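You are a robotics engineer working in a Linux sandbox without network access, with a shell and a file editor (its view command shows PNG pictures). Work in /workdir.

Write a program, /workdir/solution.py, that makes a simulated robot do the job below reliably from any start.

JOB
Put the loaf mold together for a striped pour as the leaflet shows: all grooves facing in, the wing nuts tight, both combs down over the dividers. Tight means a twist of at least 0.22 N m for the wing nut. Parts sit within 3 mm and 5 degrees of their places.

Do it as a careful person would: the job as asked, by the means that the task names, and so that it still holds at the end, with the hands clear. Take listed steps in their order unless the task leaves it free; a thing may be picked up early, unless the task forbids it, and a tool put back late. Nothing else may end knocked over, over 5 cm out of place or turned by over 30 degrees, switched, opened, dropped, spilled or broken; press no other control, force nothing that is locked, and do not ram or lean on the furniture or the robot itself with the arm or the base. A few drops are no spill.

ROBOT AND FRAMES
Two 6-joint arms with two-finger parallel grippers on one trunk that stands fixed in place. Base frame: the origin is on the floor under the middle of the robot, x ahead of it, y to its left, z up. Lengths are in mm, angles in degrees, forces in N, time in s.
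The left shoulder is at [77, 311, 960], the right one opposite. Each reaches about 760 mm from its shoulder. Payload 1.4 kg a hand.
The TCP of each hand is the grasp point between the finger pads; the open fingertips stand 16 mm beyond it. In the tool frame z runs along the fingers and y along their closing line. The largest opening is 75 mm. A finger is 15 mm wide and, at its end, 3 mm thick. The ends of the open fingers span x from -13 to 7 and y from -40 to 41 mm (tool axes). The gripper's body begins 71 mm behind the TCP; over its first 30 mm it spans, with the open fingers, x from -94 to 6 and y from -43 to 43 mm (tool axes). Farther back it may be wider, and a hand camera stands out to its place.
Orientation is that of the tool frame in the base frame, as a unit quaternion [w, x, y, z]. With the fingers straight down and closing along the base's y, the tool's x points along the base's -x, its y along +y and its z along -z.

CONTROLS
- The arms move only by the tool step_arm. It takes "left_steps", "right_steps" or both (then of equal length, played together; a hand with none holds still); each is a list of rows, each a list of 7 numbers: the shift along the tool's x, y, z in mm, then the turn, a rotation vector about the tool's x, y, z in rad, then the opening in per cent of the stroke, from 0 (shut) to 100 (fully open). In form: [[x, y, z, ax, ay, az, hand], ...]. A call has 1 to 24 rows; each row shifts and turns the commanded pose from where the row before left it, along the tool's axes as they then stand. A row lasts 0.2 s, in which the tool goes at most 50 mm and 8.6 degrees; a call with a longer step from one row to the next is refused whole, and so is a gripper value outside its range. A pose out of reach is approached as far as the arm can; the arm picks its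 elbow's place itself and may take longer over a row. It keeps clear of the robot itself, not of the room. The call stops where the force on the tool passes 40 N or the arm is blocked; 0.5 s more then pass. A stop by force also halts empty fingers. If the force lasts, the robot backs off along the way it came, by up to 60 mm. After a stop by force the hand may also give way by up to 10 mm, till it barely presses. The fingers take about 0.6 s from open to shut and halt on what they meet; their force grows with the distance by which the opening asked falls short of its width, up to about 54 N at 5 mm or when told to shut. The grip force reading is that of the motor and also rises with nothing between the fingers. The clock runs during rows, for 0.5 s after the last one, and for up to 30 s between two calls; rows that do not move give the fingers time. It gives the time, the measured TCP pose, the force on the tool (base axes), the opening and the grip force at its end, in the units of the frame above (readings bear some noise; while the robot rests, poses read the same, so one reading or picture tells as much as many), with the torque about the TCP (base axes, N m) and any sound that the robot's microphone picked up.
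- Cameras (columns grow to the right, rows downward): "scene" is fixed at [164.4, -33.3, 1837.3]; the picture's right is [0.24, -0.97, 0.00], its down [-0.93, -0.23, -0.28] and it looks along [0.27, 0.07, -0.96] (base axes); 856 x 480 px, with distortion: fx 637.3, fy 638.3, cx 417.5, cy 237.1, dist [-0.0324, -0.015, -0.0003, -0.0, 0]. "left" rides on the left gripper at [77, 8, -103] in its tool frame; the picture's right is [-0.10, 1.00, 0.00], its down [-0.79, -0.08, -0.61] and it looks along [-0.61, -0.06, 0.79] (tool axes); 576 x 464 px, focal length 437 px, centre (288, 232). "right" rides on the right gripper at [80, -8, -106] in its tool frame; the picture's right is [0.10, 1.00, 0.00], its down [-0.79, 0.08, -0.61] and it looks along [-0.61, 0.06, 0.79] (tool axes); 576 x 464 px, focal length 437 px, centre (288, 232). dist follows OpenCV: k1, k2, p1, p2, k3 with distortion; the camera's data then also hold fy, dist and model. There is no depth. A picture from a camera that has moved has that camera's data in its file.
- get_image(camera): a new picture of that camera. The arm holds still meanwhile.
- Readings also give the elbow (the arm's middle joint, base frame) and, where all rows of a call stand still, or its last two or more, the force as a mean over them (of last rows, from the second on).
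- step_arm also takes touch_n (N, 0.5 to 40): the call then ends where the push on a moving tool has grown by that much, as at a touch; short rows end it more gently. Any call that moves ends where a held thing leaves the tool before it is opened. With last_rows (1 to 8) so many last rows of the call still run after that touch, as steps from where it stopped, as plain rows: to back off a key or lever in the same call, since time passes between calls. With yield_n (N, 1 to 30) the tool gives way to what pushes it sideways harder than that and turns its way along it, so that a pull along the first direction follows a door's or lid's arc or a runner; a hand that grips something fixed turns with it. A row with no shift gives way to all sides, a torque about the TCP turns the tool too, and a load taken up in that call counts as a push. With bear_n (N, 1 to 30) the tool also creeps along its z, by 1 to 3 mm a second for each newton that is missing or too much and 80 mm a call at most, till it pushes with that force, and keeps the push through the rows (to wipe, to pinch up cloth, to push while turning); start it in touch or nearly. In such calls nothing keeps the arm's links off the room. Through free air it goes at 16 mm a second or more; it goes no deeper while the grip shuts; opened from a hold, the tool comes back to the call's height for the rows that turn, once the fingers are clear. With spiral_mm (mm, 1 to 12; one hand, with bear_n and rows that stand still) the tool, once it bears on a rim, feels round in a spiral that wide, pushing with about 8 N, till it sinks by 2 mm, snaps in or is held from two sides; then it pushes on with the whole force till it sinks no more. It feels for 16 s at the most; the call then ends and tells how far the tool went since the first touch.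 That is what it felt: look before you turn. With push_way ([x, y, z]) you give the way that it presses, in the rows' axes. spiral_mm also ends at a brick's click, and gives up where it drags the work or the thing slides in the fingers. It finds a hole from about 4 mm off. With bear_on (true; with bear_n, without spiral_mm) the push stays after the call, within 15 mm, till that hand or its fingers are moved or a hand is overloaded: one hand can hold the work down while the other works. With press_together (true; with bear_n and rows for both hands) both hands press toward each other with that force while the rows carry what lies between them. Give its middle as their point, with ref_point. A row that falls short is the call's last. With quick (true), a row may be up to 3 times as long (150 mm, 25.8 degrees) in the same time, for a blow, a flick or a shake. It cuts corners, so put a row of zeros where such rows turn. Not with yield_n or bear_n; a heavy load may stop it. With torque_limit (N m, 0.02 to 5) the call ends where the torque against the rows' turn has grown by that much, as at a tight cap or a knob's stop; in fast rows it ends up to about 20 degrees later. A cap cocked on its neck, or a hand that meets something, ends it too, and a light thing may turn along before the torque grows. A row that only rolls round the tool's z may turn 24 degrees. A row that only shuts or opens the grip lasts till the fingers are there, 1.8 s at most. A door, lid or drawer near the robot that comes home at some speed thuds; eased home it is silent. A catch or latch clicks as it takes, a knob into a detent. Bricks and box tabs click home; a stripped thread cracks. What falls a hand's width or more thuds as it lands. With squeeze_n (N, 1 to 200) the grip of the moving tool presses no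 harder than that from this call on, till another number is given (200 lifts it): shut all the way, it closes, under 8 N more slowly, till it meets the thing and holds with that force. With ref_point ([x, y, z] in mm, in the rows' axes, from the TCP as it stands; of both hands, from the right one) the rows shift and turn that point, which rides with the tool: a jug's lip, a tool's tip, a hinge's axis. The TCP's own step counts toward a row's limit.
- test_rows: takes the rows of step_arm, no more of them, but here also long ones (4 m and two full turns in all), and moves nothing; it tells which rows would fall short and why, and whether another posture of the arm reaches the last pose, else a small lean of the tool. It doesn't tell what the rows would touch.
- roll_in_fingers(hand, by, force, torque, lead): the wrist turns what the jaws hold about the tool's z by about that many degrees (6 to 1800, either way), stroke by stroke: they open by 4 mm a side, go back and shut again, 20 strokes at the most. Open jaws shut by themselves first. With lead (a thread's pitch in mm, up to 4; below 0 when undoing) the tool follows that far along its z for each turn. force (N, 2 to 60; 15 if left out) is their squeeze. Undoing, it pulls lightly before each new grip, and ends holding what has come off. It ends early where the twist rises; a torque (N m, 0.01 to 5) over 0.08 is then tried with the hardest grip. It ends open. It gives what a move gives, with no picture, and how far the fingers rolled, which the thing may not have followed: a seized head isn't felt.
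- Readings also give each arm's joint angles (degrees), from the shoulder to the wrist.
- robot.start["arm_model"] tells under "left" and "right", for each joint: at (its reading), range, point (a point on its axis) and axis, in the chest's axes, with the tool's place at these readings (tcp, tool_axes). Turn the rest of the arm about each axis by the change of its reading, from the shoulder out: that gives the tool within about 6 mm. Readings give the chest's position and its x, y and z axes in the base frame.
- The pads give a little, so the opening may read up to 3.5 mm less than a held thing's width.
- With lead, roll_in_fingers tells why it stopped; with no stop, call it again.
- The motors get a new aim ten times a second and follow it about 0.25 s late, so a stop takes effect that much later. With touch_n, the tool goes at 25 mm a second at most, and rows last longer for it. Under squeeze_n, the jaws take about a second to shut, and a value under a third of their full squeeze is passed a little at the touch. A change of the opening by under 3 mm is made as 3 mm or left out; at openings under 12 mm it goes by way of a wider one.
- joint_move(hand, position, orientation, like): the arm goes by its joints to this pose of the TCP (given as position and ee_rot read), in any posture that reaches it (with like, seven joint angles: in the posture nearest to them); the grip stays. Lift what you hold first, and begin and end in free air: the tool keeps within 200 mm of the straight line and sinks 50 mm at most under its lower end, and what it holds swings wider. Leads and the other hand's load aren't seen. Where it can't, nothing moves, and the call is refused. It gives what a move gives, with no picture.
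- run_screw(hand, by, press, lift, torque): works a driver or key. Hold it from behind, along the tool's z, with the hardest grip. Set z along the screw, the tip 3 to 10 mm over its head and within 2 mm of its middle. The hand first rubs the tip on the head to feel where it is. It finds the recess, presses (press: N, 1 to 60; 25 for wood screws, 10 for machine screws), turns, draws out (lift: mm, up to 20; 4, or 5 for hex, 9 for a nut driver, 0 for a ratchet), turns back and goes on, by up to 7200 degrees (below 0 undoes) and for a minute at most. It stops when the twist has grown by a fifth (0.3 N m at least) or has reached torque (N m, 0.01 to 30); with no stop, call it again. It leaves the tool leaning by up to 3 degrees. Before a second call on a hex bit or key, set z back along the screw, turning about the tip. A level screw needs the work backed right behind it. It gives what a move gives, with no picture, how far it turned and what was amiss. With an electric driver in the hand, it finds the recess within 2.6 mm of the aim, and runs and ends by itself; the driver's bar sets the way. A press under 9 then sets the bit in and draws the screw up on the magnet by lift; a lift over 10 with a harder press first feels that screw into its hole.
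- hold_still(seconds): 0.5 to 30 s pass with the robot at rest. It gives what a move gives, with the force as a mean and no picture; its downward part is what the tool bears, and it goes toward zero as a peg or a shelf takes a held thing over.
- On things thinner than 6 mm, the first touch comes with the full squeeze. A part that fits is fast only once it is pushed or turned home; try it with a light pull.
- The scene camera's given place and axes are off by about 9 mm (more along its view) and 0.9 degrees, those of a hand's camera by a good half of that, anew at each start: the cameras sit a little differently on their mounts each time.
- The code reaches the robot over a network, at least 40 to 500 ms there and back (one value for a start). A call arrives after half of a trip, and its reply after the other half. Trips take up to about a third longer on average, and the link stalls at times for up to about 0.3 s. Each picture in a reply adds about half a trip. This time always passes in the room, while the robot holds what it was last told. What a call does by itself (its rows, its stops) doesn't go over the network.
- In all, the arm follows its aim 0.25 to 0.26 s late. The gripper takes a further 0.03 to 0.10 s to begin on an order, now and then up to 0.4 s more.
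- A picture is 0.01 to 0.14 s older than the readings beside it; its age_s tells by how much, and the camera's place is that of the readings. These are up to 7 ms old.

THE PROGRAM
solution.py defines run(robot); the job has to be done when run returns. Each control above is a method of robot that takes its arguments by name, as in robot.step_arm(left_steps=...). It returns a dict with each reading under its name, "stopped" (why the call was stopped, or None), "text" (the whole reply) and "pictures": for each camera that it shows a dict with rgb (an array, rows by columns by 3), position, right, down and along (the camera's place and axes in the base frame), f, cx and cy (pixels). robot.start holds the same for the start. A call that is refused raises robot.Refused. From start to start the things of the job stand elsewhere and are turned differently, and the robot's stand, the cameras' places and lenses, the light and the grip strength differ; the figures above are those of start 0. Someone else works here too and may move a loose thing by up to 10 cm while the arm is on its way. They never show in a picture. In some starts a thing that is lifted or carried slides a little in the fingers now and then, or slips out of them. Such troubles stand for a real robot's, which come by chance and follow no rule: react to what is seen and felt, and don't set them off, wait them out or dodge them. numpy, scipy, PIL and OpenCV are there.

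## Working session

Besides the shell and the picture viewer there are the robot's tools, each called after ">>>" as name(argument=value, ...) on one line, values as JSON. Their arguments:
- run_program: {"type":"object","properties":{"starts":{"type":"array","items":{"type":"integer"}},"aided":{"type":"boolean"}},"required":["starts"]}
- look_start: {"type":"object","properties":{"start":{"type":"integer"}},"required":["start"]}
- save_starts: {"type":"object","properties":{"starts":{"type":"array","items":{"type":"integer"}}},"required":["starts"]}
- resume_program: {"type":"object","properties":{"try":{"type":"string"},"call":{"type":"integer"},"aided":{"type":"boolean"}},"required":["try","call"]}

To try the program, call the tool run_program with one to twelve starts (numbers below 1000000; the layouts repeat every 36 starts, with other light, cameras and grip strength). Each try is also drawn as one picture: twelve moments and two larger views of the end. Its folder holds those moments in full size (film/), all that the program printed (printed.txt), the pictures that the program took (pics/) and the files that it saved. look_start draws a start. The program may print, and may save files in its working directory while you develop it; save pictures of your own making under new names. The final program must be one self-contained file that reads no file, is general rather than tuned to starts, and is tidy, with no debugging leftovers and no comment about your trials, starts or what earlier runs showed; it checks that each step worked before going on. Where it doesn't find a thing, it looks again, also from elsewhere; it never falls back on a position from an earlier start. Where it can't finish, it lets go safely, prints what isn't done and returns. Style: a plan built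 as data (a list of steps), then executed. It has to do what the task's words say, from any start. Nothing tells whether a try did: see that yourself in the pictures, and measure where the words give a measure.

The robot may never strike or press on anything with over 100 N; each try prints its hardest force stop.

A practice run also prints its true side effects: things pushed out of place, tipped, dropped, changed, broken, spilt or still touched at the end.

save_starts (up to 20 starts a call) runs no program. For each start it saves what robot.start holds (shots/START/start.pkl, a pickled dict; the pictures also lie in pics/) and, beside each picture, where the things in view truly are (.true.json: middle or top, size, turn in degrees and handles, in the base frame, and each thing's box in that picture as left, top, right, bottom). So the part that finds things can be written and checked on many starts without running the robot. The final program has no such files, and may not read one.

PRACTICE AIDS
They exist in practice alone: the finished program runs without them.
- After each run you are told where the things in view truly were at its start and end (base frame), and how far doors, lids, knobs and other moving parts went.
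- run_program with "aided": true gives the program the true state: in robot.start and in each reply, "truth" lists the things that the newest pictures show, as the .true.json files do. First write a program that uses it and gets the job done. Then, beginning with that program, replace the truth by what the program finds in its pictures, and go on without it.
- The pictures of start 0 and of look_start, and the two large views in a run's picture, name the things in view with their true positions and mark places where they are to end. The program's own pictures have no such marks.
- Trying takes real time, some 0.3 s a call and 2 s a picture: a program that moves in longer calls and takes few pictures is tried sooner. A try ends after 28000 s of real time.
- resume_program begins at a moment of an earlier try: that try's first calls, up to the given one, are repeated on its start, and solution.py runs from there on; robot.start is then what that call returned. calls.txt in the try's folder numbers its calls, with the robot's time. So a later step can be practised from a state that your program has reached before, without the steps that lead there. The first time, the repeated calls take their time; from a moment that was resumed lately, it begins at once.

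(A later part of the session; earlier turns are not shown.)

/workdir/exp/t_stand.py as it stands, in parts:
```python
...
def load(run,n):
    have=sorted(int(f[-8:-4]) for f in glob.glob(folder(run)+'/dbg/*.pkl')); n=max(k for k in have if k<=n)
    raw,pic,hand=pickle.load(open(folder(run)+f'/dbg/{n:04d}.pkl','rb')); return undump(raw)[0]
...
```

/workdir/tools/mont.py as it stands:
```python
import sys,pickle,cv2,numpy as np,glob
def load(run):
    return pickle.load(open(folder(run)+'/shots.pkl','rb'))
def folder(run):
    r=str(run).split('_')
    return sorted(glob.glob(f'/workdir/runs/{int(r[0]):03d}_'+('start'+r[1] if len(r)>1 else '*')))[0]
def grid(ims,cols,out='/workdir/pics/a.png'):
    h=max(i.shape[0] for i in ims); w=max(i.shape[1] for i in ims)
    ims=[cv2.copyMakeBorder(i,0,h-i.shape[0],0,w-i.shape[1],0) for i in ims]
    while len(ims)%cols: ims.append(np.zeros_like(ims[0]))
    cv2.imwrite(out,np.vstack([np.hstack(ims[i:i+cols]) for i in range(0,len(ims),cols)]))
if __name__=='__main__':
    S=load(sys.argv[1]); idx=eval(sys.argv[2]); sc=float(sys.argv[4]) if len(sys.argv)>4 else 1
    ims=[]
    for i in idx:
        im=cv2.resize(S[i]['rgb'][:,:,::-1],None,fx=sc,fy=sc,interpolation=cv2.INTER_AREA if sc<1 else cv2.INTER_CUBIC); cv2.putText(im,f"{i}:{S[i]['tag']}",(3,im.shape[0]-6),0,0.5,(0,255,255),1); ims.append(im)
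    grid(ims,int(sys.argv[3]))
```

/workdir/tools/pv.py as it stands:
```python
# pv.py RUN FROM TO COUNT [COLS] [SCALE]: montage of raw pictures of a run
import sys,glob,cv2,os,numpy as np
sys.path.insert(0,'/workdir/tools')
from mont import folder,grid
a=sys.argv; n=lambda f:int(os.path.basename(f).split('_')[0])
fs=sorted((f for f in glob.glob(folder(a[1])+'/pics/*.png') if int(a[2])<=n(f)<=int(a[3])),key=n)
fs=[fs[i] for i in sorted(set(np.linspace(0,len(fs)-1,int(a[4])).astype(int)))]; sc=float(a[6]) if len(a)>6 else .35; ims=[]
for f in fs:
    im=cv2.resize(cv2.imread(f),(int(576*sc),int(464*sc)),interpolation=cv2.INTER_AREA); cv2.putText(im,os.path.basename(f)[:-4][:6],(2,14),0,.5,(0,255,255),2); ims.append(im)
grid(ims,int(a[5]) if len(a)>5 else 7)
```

```bash
cd /workdir && cat src/l_survey.py
```

```text
# ---------------------------------------------------------------- finding the parts

STOCK = {'base': 1, 'divider': 3, 'comb': 2, 'plate': 2, 'wall': 2, 'board': 2, 'nut': 4}
FITTED = {seat.kind for seat in SEATS}
CUBE = np.array([[x, y, z] for x in BOTH for y in BOTH for z in BOTH], float)
# Nothing on the table reaches above the first box; the others hold the leaflet and the room's wall until they are seen.
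UNSEEN = np.array([[[170, -900, 700], [1200, 900, 870]], [[520, -900, 700], [1200, 900, 1030]], [[-FAR, -900, 0], [1200, -485, 2000]]], float)
# The strips in which the table's right and near edges are looked for.
TABLE_EDGES = np.array([[350, -590, TABLE], [260, -150, TABLE]])[:, None] + CUBE * np.array([[60, 90, 0], [70, 90, 0]])[:, None]
# The share of a thing that a picture has to show, and of that the share in its colour.
SHOWN = {'board': 0.25, 'nut': 0.7}
PRESENT = {'nut': 0.3, 'board': 0.5}
# The share of its outline that has to lie on edges of the picture.
SUPPORT = {'board': 0.75, 'nut': 0.84}
GUESSES = {'nut': 10, 'divider': 10}
# The area in square millimetres of a patch that is worth a closer look.
PATCH = {'nut': (70, 900), 'base': (4000, 1e6), 'board': (4000, 1e6), 'wall': (1500, 1e6)}
# So many views of the base show an arm's errors well enough to place other things.
FIXES = 3
WITHIN_REACH = 680.0


def first_doubt(kind, T, scale=1.0, fallen=False):
    """How far a part may be from a guess at it; it may rest on a board, askew on its edge, or lean where it has fallen."""
    height, tilt = {'base': (0.3, 0.1), 'board': (0.3, 0.1), 'nut': (4, 12)}.get(kind, (6, 1.5))
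    mm, yaw = (3, 14) if kind == 'nut' else (9, 4)
    if kind in FITTED and (fallen or np.abs(T[2, 1:3]).max() < 0.99):
        height, tilt = 8, max(tilt, 6)
    return spread([scale * mm, scale * mm, height], [tilt, tilt, math.sqrt(scale) * yaw], frame(T[:3, :3].T, SHAPES[kind].middle))


def confirmed(thing):
    votes = np.atleast_1d(thing.votes)
    return thing.sightings >= 2 and thing.ends.min() > 2 and (len(FLIPS[thing.kind]) == 1 or votes[0] - votes[1:].max() > 6)


def attitudes(kind):
    return [np.eye(3)] if kind in ('base', 'board') else [np.eye(3), turn(X, 90)]


def silhouette(view, rows):
    """The pixels that these boxes cover."""
    mask = np.zeros(view.size[::-1], np.uint8)
    for row in rows:
        corners = apply(inv(view.T), row[:3] + (CUBE * row[3:6]) @ row[6:].reshape(3, 3).T)
        if corners[:, 2].min() > 15:
            cv2.fillConvexPoly(mask, cv2.convexHull(view.pixels(corners).round().astype(np.int32)), 1)
    return mask


def cover(view, evidence, R, centres, half):
    """The evidence summed over the picture of a box, for many poses of it."""
    way = np.einsum('nji,nj->ni', R, view.T[:3, 3] - centres)
    area = 4 * half.prod() / half * np.abs(way) / np.linalg.norm(way, axis=1, keepdims=True) ** 3 * view.f.prod()
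    k = np.arange(20)
    along, across = (k + 0.5) / 10 - 1, 2 * ((k * 0.382 + 0.2) % 1) - 1
    faces = np.array([[k ** 0, across, along], [along, k ** 0, across], [along, across, k ** 0]]).transpose(0, 2, 1) * half
    local = (faces * np.where(np.eye(3)[:, None], np.sign(way)[:, None, None], 1)).reshape(len(R), -1, 3)
    uv = view.project(centres[:, None] + local @ R.transpose(0, 2, 1))
    return ((lookup(evidence, uv) * view.inside(uv)).reshape(len(R), 3, -1).mean(-1) * area).sum(-1)


def propose(view, evidence, kind, attitude, floor, rng, levels=(0,), tumbled=False):
    """Scores and poses at which a part covers the most of its colour and leaves the least around it.

    A candidate is a row of x, y, yaw, two tilts and a lift off the floor; the last three are 0 unless it has tumbled."""
    box = SHAPES[kind].boxes[0] if kind == 'base' else SHAPES[kind].bounds
    half, v, u = (box[1] - box[0]) / 2, *np.nonzero(evidence[::2, ::2] > 0.5)
    if len(u) < 12:
        return []
    rim = np.minimum(half[0] / 4, 12 * X + 6 * (np.abs(attitude[2]) < 0.9 + tumbled))
    free = np.array([half[0], half[0], 1.2, 2.0 * tumbled, 1.2 * tumbled, half[0] * tumbled])

    def poses(x):
        R = (Rotation.from_euler('z', x[:, 2:3]) * Rotation.from_rotvec(x[:, 3:] * [1, 1, 0])).as_matrix() @ attitude
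        return R, np.column_stack([x[:, :2], floor(x[:, :2]) + np.abs(R[:, 2]) @ half + np.clip(x[:, 5], 0, MOLD[0, 1, 2])])

    def score(x):
        return 2 * cover(view, evidence, *poses(x), half) - cover(view, evidence, *poses(x), half + rim)

    pick, x = rng.integers(len(u), size=4000), rng.normal(0, 0.4, (4000, 6)) * free
    x[:, 2] = rng.uniform(0, math.pi, 4000)
    R = poses(x)[0]
    inside = np.einsum('nij,nj->ni', R, rng.uniform(-0.8, 0.8, (4000, 3)) * half)
    heights = TABLE + rng.choice(levels, 4000) + np.abs(R[:, 2]) @ half + np.clip(x[:, 5], 0, MOLD[0, 1, 2]) + inside[:, 2]
    x[:, :2] = (view.on_level(2 * np.column_stack([u, v])[pick], heights[:, None]) - inside)[:, :2]
    rounds = [(300, 0.16), (200, 0.1), (120, 0.06), (80, 0.04), (50, 0.025), (30, 0.015)]
    for keep, size in sorted(rounds * (3 if tumbled else 1), reverse=True) + [(GUESSES.get(kind, 4) + 4 * tumbled, 0)]:
        scores = score(x)
        order = np.argsort(-scores)
        cells = np.floor(x[order, :5] / [0.3 * half[0], 0.3 * half[0], 0.3, 0.3, 0.3])
        order = order[np.sort(np.unique(cells, axis=0, return_index=True)[1])][:keep]
        x, scores = x[order], scores[order]
        if size:
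            steps = rng.normal(size=(12, len(x), 6)) * free * size * rng.uniform(0.2, 1, (12, len(x), 1))
            x = np.vstack([x, *(x + steps)])
    return [(s, frame(R, centre - R @ box.mean(0))) for s, R, centre in zip(scores, *poses(x)) if s > 0]


def best_of(proposals):
    return [T for score, T in proposals if score > 0.3 * max(s for s, _ in proposals)]


def on_table(xy):
    return np.full(len(xy), TABLE)


class Surveyor(BaseMover):
    """Looks over the table until every part has been found."""

    def missing(self):
        return [kind for kind, count in STOCK.items() if len(self.all(kind)) < count]

    def robot_mask(self, arm, view):
        own = placed(arm.hull(arm.gap)[:2 * len(FINGER_SLABS) + 1], arm.T)
        return cv2.dilate(silhouette(view, np.vstack([own, self.other(arm).boxes(), placed(STAND, np.eye(4))])), np.ones((7, 7)))

    def mask_of(self, view, things):
        return silhouette(view, np.vstack([NO_BOXES] + [placed(thing.shape.hull, thing.T) for thing in things]))

    def evidence(self, view, hidden, kind):
        """Per pixel, how much speaks for an unknown thing of this kind, and how much against."""
        share, colour = view.share, SHAPES[kind].colour
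        ground = share['wood'] + (0 if kind == 'board' else share['blue'])
        own = 1 - ground if kind == 'nut' else share['metal' if colour == 'white' else colour]
        neutral = colour in ('white', 'metal')
        known = [thing for thing in self.things if thing.kind == kind or (thing.kind != 'board' and (neutral or not self.surveyed))]
        taken = hidden | cv2.dilate(self.mask_of(view, known), np.ones((5, 5)))
        if neutral or not self.surveyed:
            taken |= silhouette(view, self.leaflet)
        if neutral:
            v, u = np.mgrid[:view.size[1], :view.size[0]]
            taken |= self.table.inset(view.on_level(np.stack([u, v], -1), TABLE)) < 0
        evidence = (own - ground * (0.5 if kind == 'nut' else 1)) * (1 - taken)
        return np.float32(evidence + (self.specks(view) * (1 - hidden) if kind == 'nut' and self.surveyed else 0))

    def specks(self, view):
        """On the white of the mold a nut shows only as a small dark patch."""
        grey, size = view.smooth.mean(-1) + 8, int(14 * view.f[0] / np.linalg.norm(view.T[:3, 3] - self.base.middle)) | 1
        dark = 1 - grey / cv2.morphologyEx(grey, cv2.MORPH_CLOSE, np.ones((size, size)))
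        white = self.mask_of(view, [self.base, *self.seated('wall')])
        others = self.mask_of(view, [thing for thing in self.things if thing.shape.colour not in ('white', 'blue')])
        others |= silhouette(view, placed(self.base.shape.hull[1:], self.base.T))
        return (np.clip(dark / 0.25, 0, 1.1) - 0.1) * white * (1 - cv2.dilate(others, np.ones((5, 5))))

    def doubled(self, thing, T):
        """Another thing of its kind is believed to be at this very place."""
        return any(other is not thing and np.linalg.norm(other.middle - apply(T, thing.shape.middle)) < 12 for other in self.all(thing.kind))

    def plausible(self, view, thing, found, solids):
        """The fit pins the thing down, covers its colour, and leaves it clear of everything that it does not fit into."""
        kind, shape, T = thing.kind, thing.shape, found.T
        doubt = np.linalg.inv(found.information + np.linalg.inv(first_doubt(kind, T, 1, self.surveyed)))
        others = [placed(t.shape.hull[:1], t.T) for t in self.things if t is not thing and (t.kind == 'board') == (kind == 'board')]
        colour, shown = presence(view, shape, T, solids)
        over_seat = self.seat_under(kind, T)[0]
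        return (found.support > SUPPORT.get(kind, 0.8) and found.surprise < 60 and np.trace(doubt[:3, :3]) < 40
                and shown > (0.12 if over_seat else SHOWN.get(kind, 0.3 if self.surveyed else 0.5)) and colour > PRESENT.get(kind, 0.65)
                and not self.doubled(thing, T) and (over_seat or separation(placed(shape.hull[:1], T), np.vstack([NO_BOXES] + others)) > -4))

    def open_seats(self, kind):
        return [seat for seat in SEATS if seat.kind == kind and self.surveyed and not self.occupant(seat)]

    def seat_under(self, kind, T):
        """The open seat that a part at T stands in line with, that seat's pose, and the part's height above it."""
        for seat in self.open_seats(kind):
            for pose in seat.poses:
                off = inv(self.base.T @ pose) @ T
                if np.linalg.norm(off[:2, 3]) < 4 and -THREAD - 2 < off[2, 3] < seat.entry + 2 and apart(off, np.eye(4))[1] < (12 if kind == 'nut' else 5):
                    return seat, pose, off[2, 3]
        return None, None, math.inf

    def adopt(self, thing):
        """A part that has dropped into an open seat stays there."""
        seat, pose, height = self.seat_under(thing.kind, thing.T)
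        if height < 3 and thing.kind == 'nut':
            self.on_stud(thing, seat, heading(thing.T[:3, 0]), min(height, -0.5), spread([0.15, 0.15, 1], [0.3, 0.3, 10]))
        elif height < 3:
            self.settle_in(thing, seat, pose)

    def guesses(self, view, evidence, kind):
        """Poses worth fitting. A part that has gone missing may also be in a seat, on the mold, or lean on something."""
        fallen = self.surveyed and kind in FITTED
        floor, levels = self.floor if kind in FITTED else on_table, (0, BASE_THICK, WALL_TOP) if fallen else (0,)
        guesses = best_of([guess for attitude in attitudes(kind) for guess in propose(view, evidence, kind, attitude, floor, self.rng, levels)])
        if fallen:
            guesses += best_of(propose(view, evidence, kind, turn(X, 90), floor if kind == 'nut' else on_table, self.rng, levels, True))
        flips = FLIPS[kind] + [flipped(kind, X)] * (kind == 'nut')
        seats = [shifted(self.base.T @ pose, height * Z) for seat in self.open_seats(kind) for pose in seat.poses[:12:2]
                 for height in ((-1, -6) if kind == 'nut' else range(0, int(seat.entry), 14))]
        return seats + [T @ flip for T in guesses for flip in flips if not upright(T) or upright(T @ flip)]

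    def detect(self, view, hidden, kind):
        """Add one more thing of this kind if the view shows one."""
        shape, solids, guesses = SHAPES[kind], self.solids(), self.guesses(view, self.evidence(view, hidden, kind), kind)
        thing, fits = self.add(Thing(kind, np.eye(4)), np.eye(6)), []
        for pose in guesses:
            colour, shown = presence(view, shape, pose, solids)
            if shown < (0.1 if self.surveyed and kind != 'nut' else SHOWN.get(kind, 0.4)) or colour < 0.15:
                continue
            self.belief.put(thing, pose, None, first_doubt(kind, pose, 1, self.surveyed))
            trace = Trace(view, shape, pose, solids)
            if trace.seen > 18:
                found = self.belief.measure(view, thing, solids, trace)[0]
                if found.seen > 18 and self.plausible(view, thing, found, solids):
                    fits.append((pose, found))
        if not fits:
            self.forget(thing)
            return False
        pose, found = max(fits, key=lambda fit: fit[1].seen * (fit[1].support - 0.6))
        self.belief.put(thing, pose, None, first_doubt(kind, pose, 15, self.surveyed))
        self.belief.measure(view, thing, solids, Trace(view, shape, found.T, solids))[1]()
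        self.count_sighting(view, thing)
        note('   found', kind, thing.middle, round(heading(thing.T[:3, 0])), round(thing.T[2, 2], 2), round(found.support, 2), round(found.seen), round(found.surprise))
        return True

    def note_clues(self, view, hidden, covered):
        """Keep the places at which the view shows an unexplained patch in the colour of a missing thing."""
        self.clues = [(kind, point) for kind, point in self.clues
                      if not (view.shows(point, 30) and lookup(covered, view.project(point[None]))[0] == 0)]
        for kind in self.missing():
            mask = cv2.morphologyEx(np.uint8(self.evidence(view, hidden, kind) > 0.5), cv2.MORPH_OPEN, np.ones((5, 5)))
            _, _, stats, centres = cv2.connectedComponentsWithStats(mask)
            points = view.on_level(centres[1:], TABLE + min(40, SHAPES[kind].middle[2]))
            areas = stats[1:, 4] * (np.linalg.norm(points - view.T[:3, 3], axis=1) / view.f[0]) ** 2
            low, high = PATCH.get(kind, (400, 1e6))
            self.clues += [(kind, point) for point, area in zip(points, areas) if low < area < high and self.table.inset(point) > 0
                           and min(np.linalg.norm((point - shoulder(hand))[:2]) for hand in SIDE) < WITHIN_REACH]

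    def scan(self, arm):
        """Take a picture, drop what it belies and add what is new in it."""
        view = self.picture(arm)
        if len(arm.casts) < 4:
            self.check_mount(arm, view)
        for thing, found in self.regard(view).items():
            if found.good and found.support > SUPPORT.get(thing.kind, 0.8) - 0.1:
                self.count_sighting(view, thing)
                arm.fixes += thing.kind == 'base' and found.seen > 80
            elif found.seen > 20 and thing.sightings < 2:
                thing.misses += 1
            if not thing.parent and (thing.misses >= min(2, thing.sightings) or thing.ends.min() < -2.5 or self.doubled(thing, thing.T)):
                note('   dropped', thing.kind, thing.middle)
                self.forget(thing)
        hidden = self.robot_mask(arm, view)
        for kind in STOCK if arm.fixes >= FIXES else ['base']:
            while kind in self.missing() and self.detect(view, hidden, kind):
                pass
        for thing in self.things:
            if not thing.parent and thing.sightings >= 2:
                self.adopt(thing)
        covered = hidden | self.mask_of(view, [thing for thing in self.things if thing.kind != 'board'])
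        self.table.add(view, (4.0 if arm.fixes >= FIXES else 0.3) * (1 - covered))
        if not self.surveyed and arm.fixes >= FIXES:
            self.leaflet = self.table.leaflet()
        self.note_clues(view, hidden, covered)

    def coverage(self, arm, q, spots):
        """How well the arm's camera would show each spot from these joint readings."""
        T = arm.tool.place(q)
        arm.lens.camera = Thing('camera', T @ arm.camera.local)
        eye = arm.lens.T[:3, 3]
        solids = [(gripper_shape(STROKE), T), (gripper_shape(STROKE), self.other(arm).T)] + [(t.shape, t.T) for t in self.things if t.kind != 'board']
        shown = arm.lens.shows(spots, 20) & ~sight(spots, eye, solids)[0]
        return shown * np.minimum(1, (440 / np.linalg.norm(spots - eye, axis=1)) ** 3)

    def move_to_see(self, spots, weights=None, arms=None, distance=(330, 460), rise=(50, 88)):
        """Take a free hand to a new place that shows the most of these spots. Gives its arm."""
        if weights is None:
            targets, weights = [spots.mean(0)] * 6, np.ones(len(spots))
        else:
            targets = spots[self.rng.choice(len(spots), 6, p=weights ** 3 / (weights ** 3).sum())]
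        options = [(self.coverage(arm, q, spots) @ weights * self.rng.uniform(0.85, 1), arm, q) for arm in arms or self.arms.values() if not arm.held
                   for point in targets for q in self.viewpoints(arm, point, 3, distance=distance, rise=rise) if np.abs(q - arm.q).max() > 12]
        for _, arm, q in sorted(options, key=lambda option: -option[0])[:6]:
            try:
                self.travel(arm, q, STROKE)
            except NoWay:
                continue
            return arm
        if distance[1] < 560:
            return self.move_to_see(spots, weights, arms, (distance[0], distance[1] + 120), (25, 88))
        for arm in self.arms.values():
            self.park(arm)
        return min((arm for arm in arms or self.arms.values()), key=lambda arm: (bool(arm.held), np.linalg.norm(arm.T[:3, 3] - spots.mean(0))))

    def examine(self, spots, weights=None, **choice):
        arm = self.move_to_see(spots, weights, **choice)
        self.scan(arm)
        return arm

    def examine_part(self, kind, spots):
        note('  examine', kind, spots.mean(0))
        self.examine(spots, distance={'nut': (190, 330), 'plate': (240, 380), 'comb': (240, 380)}.get(kind, (300, 460)))

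    def search(self, kinds=FITTED | {'base', 'board'}, around=None, views=45):
        """Follow clues and look over the table until these kinds are all found and confirmed."""
        x, y = np.meshgrid(np.arange(170, 720, 25), np.arange(-600, 720, 25))
        spots, tried = np.column_stack([x.ravel(), y.ravel(), np.full(x.size, TABLE + 5)]), []
        wanted = np.ones(len(spots)) if around is None else 0.02 + np.exp(-(np.linalg.norm(spots - around, axis=1) / 130) ** 2)
        for count in range(views):
            if not self.surveyed:
                self.unseen = self.unknown[[bool(set(self.missing()) - {'nut'}), not len(self.leaflet), True]]
            missing = [kind for kind in self.missing() if kind in kinds]
            doubtful = [thing for thing in self.things if thing.kind in kinds and not thing.parent and not confirmed(thing)]
            clues = [(kind, point) for kind, point in self.clues[::-1] if kind in missing
                     and sum(k == kind and np.linalg.norm(p - point) < 50 for k, p in tried) < 2]
            if clues and count % 3:
                kind, point = min(clues, key=lambda clue: sum(k == clue[0] for k, _ in tried) + 2 * (clue[0] == 'nut'))
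                tried.append((kind, point))
                self.examine_part(kind, point + CUBE * np.array([0.35, 0.35, 0]) * SHAPES[kind].bounds[1, 0] * 2 + 12 * Z)
            elif doubtful and (not missing or count % 3 == 2):
                thing = min(doubtful, key=lambda thing: sum(k is thing for k, _ in tried))
                tried.append((thing, thing.middle))
                self.examine_part(thing.kind, apply(thing.T, thing.shape.corners) + 2 * Z)
            elif missing:
                note('  cover', missing)
                arm = self.examine(spots, wanted * (self.table.inset(spots) > -40))
                wanted *= 1 - 0.75 * self.coverage(arm, arm.q, spots)
            else:
                break
        for thing in self.things:
            self.ground(thing)
        if any(kind in kinds for kind in self.missing()):
            raise Trouble('cannot find every ' + ', '.join(kind for kind in self.missing() if kind in kinds))

    def survey(self):
        """Find the base, learn both arms' errors on it, and then find everything else."""
        self.unseen, self.unknown = placed(UNSEEN, np.eye(4)), placed(UNSEEN, np.eye(4))
        for arm in self.arms.values():
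            self.scan(arm)
        for arm in self.arms.values():
            self.park(arm)
        for _ in range(12):
            self.search(['base'], np.array([430, 0, TABLE]))
            arm = min(self.arms.values(), key=lambda arm: arm.fixes)
            if arm.fixes >= FIXES:
                break
            if self.other(arm).T[1, 3] * SIDE[arm.hand] < 250:
                self.park(self.other(arm))
            self.examine(apply(self.base.T, self.base.shape.corners) + 2 * Z, arms=[arm], rise=(45, 88))
        for edge in TABLE_EDGES:
            self.examine(edge, distance=(330, 520), rise=(40, 88))
        self.unknown[1, 0] += self.table.near - 140
        self.search()
        for side in BOTH * 3:
            if not len(self.leaflet):
                self.examine(np.array([self.table.near + 410, self.base.T[1, 3] + 130 * side, TABLE]) + CUBE * [40, 130, 0], distance=(380, 560), rise=(30, 70))
        self.unseen, self.surveyed = NO_BOXES if len(self.leaflet) else self.unknown[1:2], True
        self.mark_clips()
```

```bash
cd /workdir && python tools/pv.py 44_303 560 679 28 7 0.32 && cp pics/a.png pics/a1.png && python - <<'E'
import cv2,numpy as np,glob
fs=sorted(glob.glob('runs/044_start303/film/*.png'))
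ims=[cv2.imread(f) for f in fs[5:9]+fs[10:12]]
print(ims[0].shape)
ims=[cv2.resize(i,(640,360)) for i in ims]
cv2.imwrite('pics/b.png',np.vstack([np.hstack(ims[i:i+2]) for i in (0,2,4)]))
E
```

```text
(400, 640, 3)
```

View /workdir/pics/a1.png

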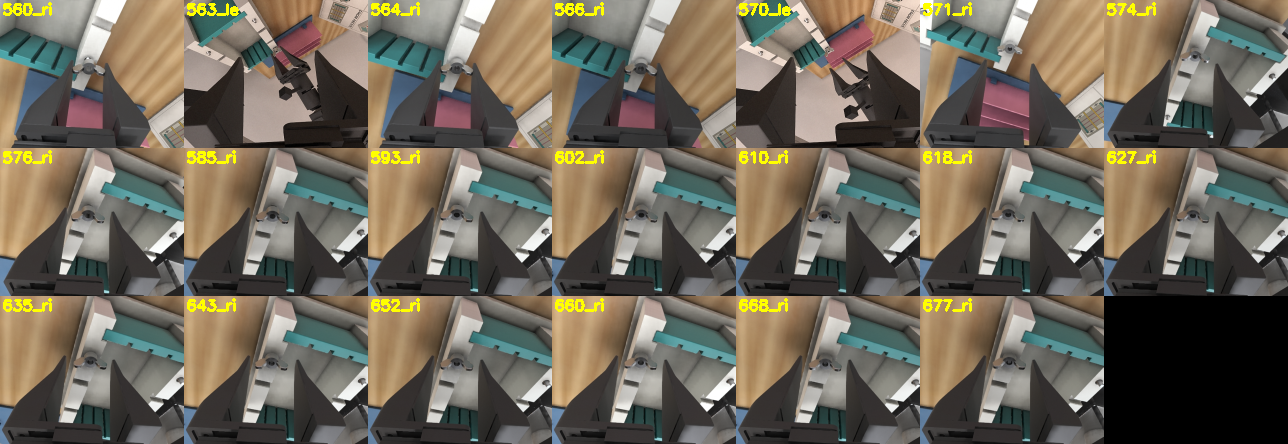

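View /workdir/pics/b.png

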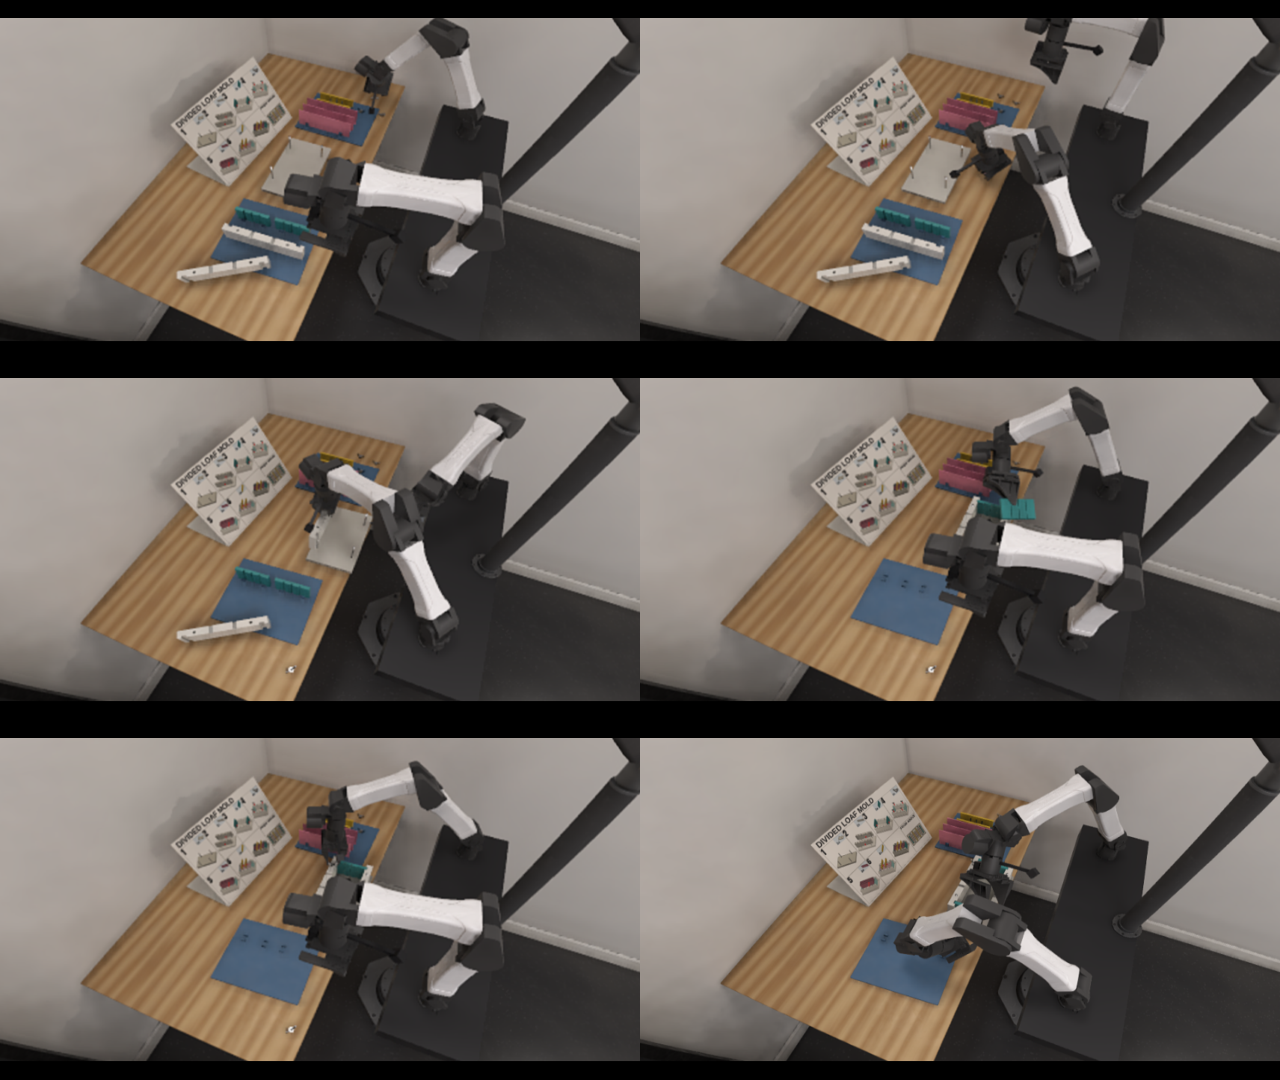

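```bash
cd /workdir && ls runs/044_start303/pics/*.png | xargs -n1 basename | sort -n | tail -24 | tr '\n' ' '; python tools/pv.py 44_303 680 2000 20 5 0.45; python - <<'E'
import json,glob,os,numpy as np
fs=sorted(glob.glob('/workdir/runs/044_start303/pics/*.json'),key=lambda f:int(os.path.basename(f).split('_')[0]))
for f in fs[-20:]:
    d=json.load(open(f)); print(os.path.basename(f),{k:(np.round(v,2).tolist() if not isinstance(v,str) else v) for k,v in d.items() if k in('position','along','t')})
E
```

```text
602_right.png 610_right.png 618_right.png 627_right.png 635_right.png 643_right.png 652_right.png 660_right.png 668_right.png 677_right.png 683_right.png 685_right.png 701_right.png 705_left.png 707_left.png 709_left.png 711_left.png 716_left.png 723_right.png 725_left.png 727_left.png 729_left.png 731_left.png 733_left.png 635_right.json {'position': [503.6, -157.9, 958.3], 'along': [-0.22, 0.61, -0.76]}
643_right.json {'position': [501.1, -160.3, 957.9], 'along': [-0.22, 0.61, -0.76]}
652_right.json {'position': [503.4, -159.4, 956.9], 'along': [-0.23, 0.61, -0.76]}
660_right.json {'position': [502.6, -159.8, 958.4], 'along': [-0.22, 0.61, -0.76]}
668_right.json {'position': [503.3, -160.7, 956.2], 'along': [-0.22, 0.61, -0.76]}
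677_right.json {'position': [503.1, -158.8, 956.5], 'along': [-0.23, 0.61, -0.76]}
683_right.json {'position': [383.1, -86.4, 950.6], 'along': [0.7, 0.05, -0.71]}
685_right.json {'position': [383.3, -90.3, 949.3], 'along': [0.7, 0.06, -0.72]}
701_right.json {'position': [393.9, -38.3, 968.0], 'along': [0.59, -0.39, -0.71]}
705_left.json {'position': [287.5, 558.8, 929.1], 'along': [0.63, -0.38, -0.68]}
707_left.json {'position': [284.6, 559.7, 880.7], 'along': [0.63, -0.38, -0.67]}
709_left.json {'position': [286.1, 559.4, 863.8], 'along': [0.63, -0.39, -0.68]}
711_left.json {'position': [286.7, 558.9, 863.7], 'along': [0.63, -0.38, -0.68]}
716_left.json {'position': [288.6, 559.4, 902.4], 'along': [0.63, -0.39, -0.67]}
723_right.json {'position': [277.3, 73.0, 1052.4], 'along': [0.5, 0.36, -0.79]}
725_left.json {'position': [524.3, 220.8, 1033.0], 'along': [-0.01, -0.4, -0.92]}
727_left.json {'position': [457.4, 231.7, 1030.5], 'along': [0.02, -0.24, -0.97]}
729_left.json {'position': [305.7, 237.4, 1155.3], 'along': [0.5, 0.22, -0.84]}
731_left.json {'position': [463.2, 203.7, 969.8], 'along': [0.09, -0.28, -0.95]}
733_left.json {'position': [344.5, 229.0, 951.1], 'along': [0.21, -0.35, -0.91]}
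```

View /workdir/pics/a.png

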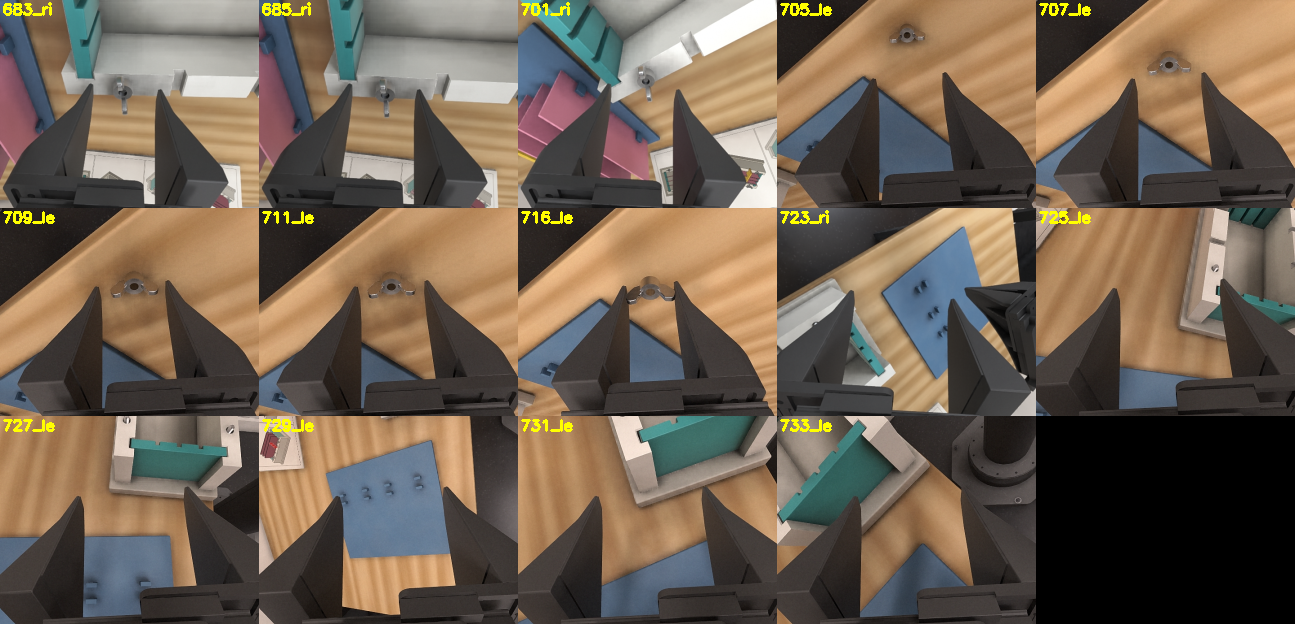

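```bash
cd /workdir && cat src/z_job.py | head -260
```

```text
# ---------------------------------------------------------------- the job

ATTEMPTS = 15
TOLERANCE = 3.0


class Job(Surveyor):
    """The steps of the plan, and getting back on track when one of them goes wrong."""

    def first_of(self, *options):
        """Of (plans, action) pairs, carry out the first that has a plan, with its best one. False if none has."""
        for plans, action in options:
            move = cheapest(plans)
            if move:
                action(move)
                return True
        return False

    def ways_to_free(self, planners):
        return ((planner.sweep() for planner in planners), self.sweep), ((self.make_room(planner.thing) for planner in planners), self.draw)

    def stand_nuts(self, hemmed_in_too):
        """Stand up the nuts, clear of where the mold is going to be."""
        self.site = self.choose_site()[0]
        self.empty_hands()
        for _ in range(16):
            planners = [Planner(self, nut) for nut in self.loose('nut') if not upright(nut.T) and nut.failures < 4]
            if not self.first_of(*[(map(Planner.clear, [planner]), self.shift) for planner in planners],
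                                 *self.ways_to_free(planners if hemmed_in_too else [])):
                break
        self.site = None

    def fit(self, seat):
        """Get a part into this seat, by as many moves as it takes."""
        for _ in range(12):
            self.empty_hands(None if self.occupant(seat) else seat.kind)
            if self.occupant(seat):
                return self.true_up(self.occupant(seat))
            holder = next((arm for arm in self.arms.values() if arm.held), None)
            if holder:
                self.pass_along(holder, seat)
            else:
                self.pick_for(seat)
        raise Trouble(f'no {seat.kind} can be brought to its place')

    def pick_for(self, seat):
        """Take a part that can go to the seat, or else bring one to where it can be taken better."""
        planners = [Planner(self, thing) for thing in self.loose(seat.kind)]
        stands, slab = seat.kind != 'divider', seat.kind != 'nut'
        if not self.first_of(((planner.direct(seat) for planner in planners), self.take),
                             ((planner.regrip(seat) for planner in planners if stands), self.shift),
                             ((planner.take_to_pass_on(seat) for planner in planners if slab), self.take),
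                             ((planner.fetch() for planner in planners if stands), self.shift),
                             *self.ways_to_free(planners)):
            raise Trouble(f'no {seat.kind} can be taken hold of')

    def make_room(self, thing):
        """A move that draws back the nearest of the tall parts beside this one."""
        spot = placed(np.zeros((1, 2, 3)), frame(None, thing.middle))
        gaps = {other: separation(spot, placed(other.shape.hull, other.T), 150) for kind in ('divider', 'plate', 'wall', 'comb')
                for other in self.loose(kind) if other is not thing and upright(other.T) and not other.drawn}
        return next(filter(None, (Planner(self, other).draw_back(thing.middle) for other in sorted(gaps, key=gaps.get) if gaps[other] < 150)), None)

    def pass_along(self, arm, seat):
        """Bring the held part to the seat, or to the other hand, or back to the table."""
        thing = arm.held
        planner, take = Planner(self, thing), arm.taken
        tired = thing.kind == 'nut' and arm.tries >= 2
        move = not tired and planner.into_seat(arm, take.grip, seat)
        arm.tries += 1
        thing.failures += arm.tries > 1
        if move:
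            return (self.start_nut if thing.kind == 'nut' else self.insert)(move, seat)
        move = thing.kind != 'divider' and take.grip.on_top and planner.regrip(seat, [take])
        if move:
            return self.put_down(move)
        move = thing.kind != 'nut' and planner.pass_on(take, seat)
        return self.hand_over(move) if move else self.set_aside(arm)

    def error(self, thing):
        """By how many millimetres a fitted part is off its place."""
        return float(np.linalg.norm(apply(thing.local, thing.shape.middle) - apply(thing.nominal, thing.shape.middle)))

    def true_up(self, thing):
        """Take a fitted part again and centre it, if it sits near the end of what is allowed."""
        for _ in range(0 if thing.kind == 'nut' else 2):
            move = self.error(thing) > 0.75 * TOLERANCE and cheapest(Planner(self, thing).takes)
            if move:
                seat, pose, self.watched = thing.seat, thing.nominal, False
                self.grasp(move.arm, thing, move.grip)
                self.leave_in(move.arm, seat, pose)

    def fasten(self, seat):
        self.fit(seat)
        self.tighten(seat)

    def check(self):
        """Look at the finished mold from several sides."""
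        parts = [thing for thing in self.things if thing.seat and thing.kind != 'nut']
        for thing in parts:
            self.belief.loosen(thing, spread(0.7, 0.3))
        for arm in list(self.arms.values()) * 2:
            self.park(self.other(arm))
            self.examine(apply(self.base.T, MOLD[0, 1] * (CUBE * [1, 1, 0] + Z)), arms=[arm], distance=(250, 380), rise=(45, 88))
        note('ERRORS', {t.seat.name: round(self.error(t), 1) for t in parts})
        for seat in SEATS:
            thing = self.occupant(seat)
            if thing is None or thing.misses > 2:
                raise Trouble(f'{seat.name} is not seen in its place')
            if seat.kind != 'nut' and self.error(thing) > TOLERANCE:
                if seat.kind != 'wall':
                    self.true_up(thing)
                raise Trouble(f'{seat.name} is off its place')

    def withdraw(self):
        for arm in self.arms.values():
            self.back_off(arm)
        for arm in self.arms.values():
            self.park(arm)

    def back_off(self, arm):
        """Get the hand, and what it holds, out into free air."""
        self.go({arm: [arm.q]}, free=False)
        if not arm.held and arm.opening < arm.gap - 2:
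            self.fingers(arm, min(STROKE, arm.gap + 14), squeeze_n=200)
        for _ in range(4):
            if self.space(arm).room(arm.q, arm.gap, arm.load) > 12:
                break
            self.rise(arm, 30, 8.0)

    def recover(self, trouble):
        """Back off, and find again whatever is not where it was believed to be."""
        lost = [thing for thing in self.things if thing.misses >= 3 and (not thing.parent or thing.kind == 'nut' and not thing.held)]
        if isinstance(trouble, Lost) and trouble.thing in self.things and trouble.thing not in lost:
            lost.append(trouble.thing)
        if trouble is None and not lost:
            return
        note('RECOVER', trouble, [thing.kind for thing in lost])
        for arm in self.arms.values():
            self.back_off(arm)
            if arm.held:
                self.check_grip(arm)
        around, known = lost[0].middle if lost else None, list(self.things)
        for thing in lost:
            if thing.kind == 'base':
                self.relocate_base()
            else:
                self.forget(thing)
        if self.surveyed:
            self.search(around=around)
            self.mark_clips()
        for new, old in product(self.things, lost):
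            if new not in known and new.kind == old.kind:
                new.failures = max(1, old.failures)

    def relocate_base(self):
        """Find the base, with all that is on it, within a hand's width of where it was."""
        base, start = self.base, self.base.T
        guesses = [shifted(start, (x, y, 0)) for x in range(-90, 91, 45) for y in range(-90, 91, 45)]
        for _ in range(5):
            arm = self.move_to_see(apply(start, base.shape.corners * [1.3, 1.6, 0]), distance=(380, 480), rise=(55, 88))
            view, fits = self.picture(arm), []
            for T in guesses:
                self.belief.put(base, T, None, first_doubt('base', T, 2.5))
                solids = self.solids(base)
                trace = Trace(view, base.shape, T, solids)
                if trace.seen > 30:
                    fits.append((T, self.belief.measure(view, base, solids, trace)[0]))
            fits = [fit for fit in fits if fit[1].support > 0.8 and fit[1].seen > 50]
            T, found = max(fits, key=lambda fit: fit[1].seen * (fit[1].support - 0.6), default=(start, None))
            self.belief.put(base, T, None, first_doubt('base', T, 15 if found else 0.3))
            if found:
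                solids = self.solids(base)
                self.belief.measure(view, base, solids, Trace(view, base.shape, found.T, solids))[1]()
                return
        raise Lost(base)

    def attempt(self, action, *arguments):
        """Carry out one step of the plan. Gives None, or the trouble that could not be overcome."""
        trouble = None
        for _ in range(ATTEMPTS):
            try:
                self.recover(trouble)
                return action(self, *arguments)
            except (Trouble, self.robot.Refused) as error:
                trouble = error
                note('TROUBLE', error)
        return trouble

    def give_up(self):
        for arm in self.arms.values():
            if arm.held and self.attempt(lambda job: arm.held and job.set_aside(arm)):
                self.fingers(arm, STROKE)
        self.attempt(Job.withdraw)


PLAN = [('find the parts', Job.survey),
        ('stand up the wing nuts', Job.stand_nuts, False),
        ('draw the base within reach', Job.place_base),
        ('stand up the remaining wing nuts', Job.stand_nuts, True),
        *[(f'fit {seat.name}', Job.fit, seat) for seat in WALL_SEATS + PLATE_SEATS],
        *[step for seat in NUT_SEATS for step in ((f'start {seat.name}', Job.fit, seat), (f'tighten {seat.name}', Job.fasten, seat))],
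        *[(f'fit {seat.name}', Job.fit, seat) for seat in DIVIDER_SEATS + COMB_SEATS],
        ('check the mold', Job.check),
        ('take the hands away', Job.withdraw)]


def run(robot):
    job = Job(robot)
    for index, (_, action, *arguments) in enumerate(PLAN):
        trouble = job.attempt(action, *arguments)
        if trouble:
            job.give_up()
            print(f'Stopped because {trouble}. Not done: ' + ', '.join(step[0] for step in PLAN[index:]))
            return
    print('The mold is together.')
```

```bash
cd /workdir && grep -n "inset\|misses\|\.ends" src/*.py | cut -c1-220
```

```text
src/d_belief.py:12:        self.sightings = self.misses = self.failures = self.votes = 0
src/d_belief.py:13:        self.seat, self.nominal, self.ends, self.drawn, self.eyes = None, None, np.zeros(2), False, []
src/d_belief.py:126:        thing.local, thing.parent, thing.misses = local, parent, 0
src/e_space.py:75:    def inset(self, points):
src/e_space.py:130:        inset = table and min([75] + [table.inset(end[:3, 3]) for end, _ in ends]) - 15
src/e_space.py:138:                if (table and table.inset(T[:3, 3]) < inset) or self.room(q, gap, load, need + 1) < need:
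src/f_cell.py:253:                thing.misses = 0
src/f_cell.py:255:                thing.misses += 1
src/g_plan.py:145:    """By how much the tool, coming to a part at T, keeps or misses its tightest limit."""
src/g_plan.py:217:        inset = table.inset(corners).min()
src/g_plan.py:218:        if inset < (30 if self.kind == 'nut' else 8):
src/g_plan.py:224:        return None if room < 14 else (T, 25 / room + max(0, 90 - inset) / 30 + np.linalg.norm(T[:2, 3] - self.cell.base.T[:2, 3]) / 400)
src/g_plan.py:351:        return (110 - separation(dot, tall, 110)) / 10 + max(0, far - 450) / 10 + max(0, 60 - self.cell.table.inset(point)) / 10
src/g_plan.py:361:        room, inset = min(clear, separation(placed(body, thing.T), others)), self.cell.table.inset(thing.middle)
src/g_plan.py:362:        inset = np.clip(30, min(70, inset - 3), inset + 10)
src/g_plan.py:367:            if self.cell.table.inset(thing.middle + stroke) < inset or any(separation(placed(body, T), others) < room - 1 for T in way):
src/h_hands.py:86:            thing.misses = 0
src/h_hands.py:94:        thing.sightings, thing.misses = thing.sightings + 1, 0
src/h_hands.py:104:        thing.ends = thing.ends + [scores[0] @ (side * traces[0].points[:, 0] > reach) for side in BOTH]
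src/h_hands.py:108:        note('   votes', thing.kind, thing.votes - thing.votes[0], thing.ends)
src/h_hands.py:110:        thing.votes, thing.ends = thing.votes[best ^ np.arange(len(flips))], thing.ends[::int(round(flips[best][0, 0]))]
src/h_hands.py:213:            if thing.misses or (not seen and back < 25):
src/k_base.py:58:            overhang = max(0, -self.table.inset(apply(sites[k], base.shape.corners)).min())
src/l_survey.py:36:    return thing.sightings >= 2 and thing.ends.min() > 2 and (len(FLIPS[thing.kind]) == 1 or votes[0] - votes[1:].max() > 6)
src/l_survey.py:135:            taken |= self.table.inset(view.on_level(np.stack([u, v], -1), TABLE)) < 0
src/l_survey.py:229:            self.clues += [(kind, point) for point, area in zip(points, areas) if low < area < high and self.table.inset(point) > 0
src/l_survey.py:242:                thing.misses += 1
src/l_survey.py:243:            if not thing.parent and (thing.misses >= min(2, thing.sightings) or thing.ends.min() < -2.5 or self.doubled(thing, thing.T)):
src/l_survey.py:319:                arm = self.examine(spots, wanted * (self.table.inset(spots) > -40))
src/z_job.py:110:            if thing is None or thing.misses > 2:
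src/z_job.py:135:        lost = [thing for thing in self.things if thing.misses >= 3 and (not thing.parent or thing.kind == 'nut' and not thing.held)]
```

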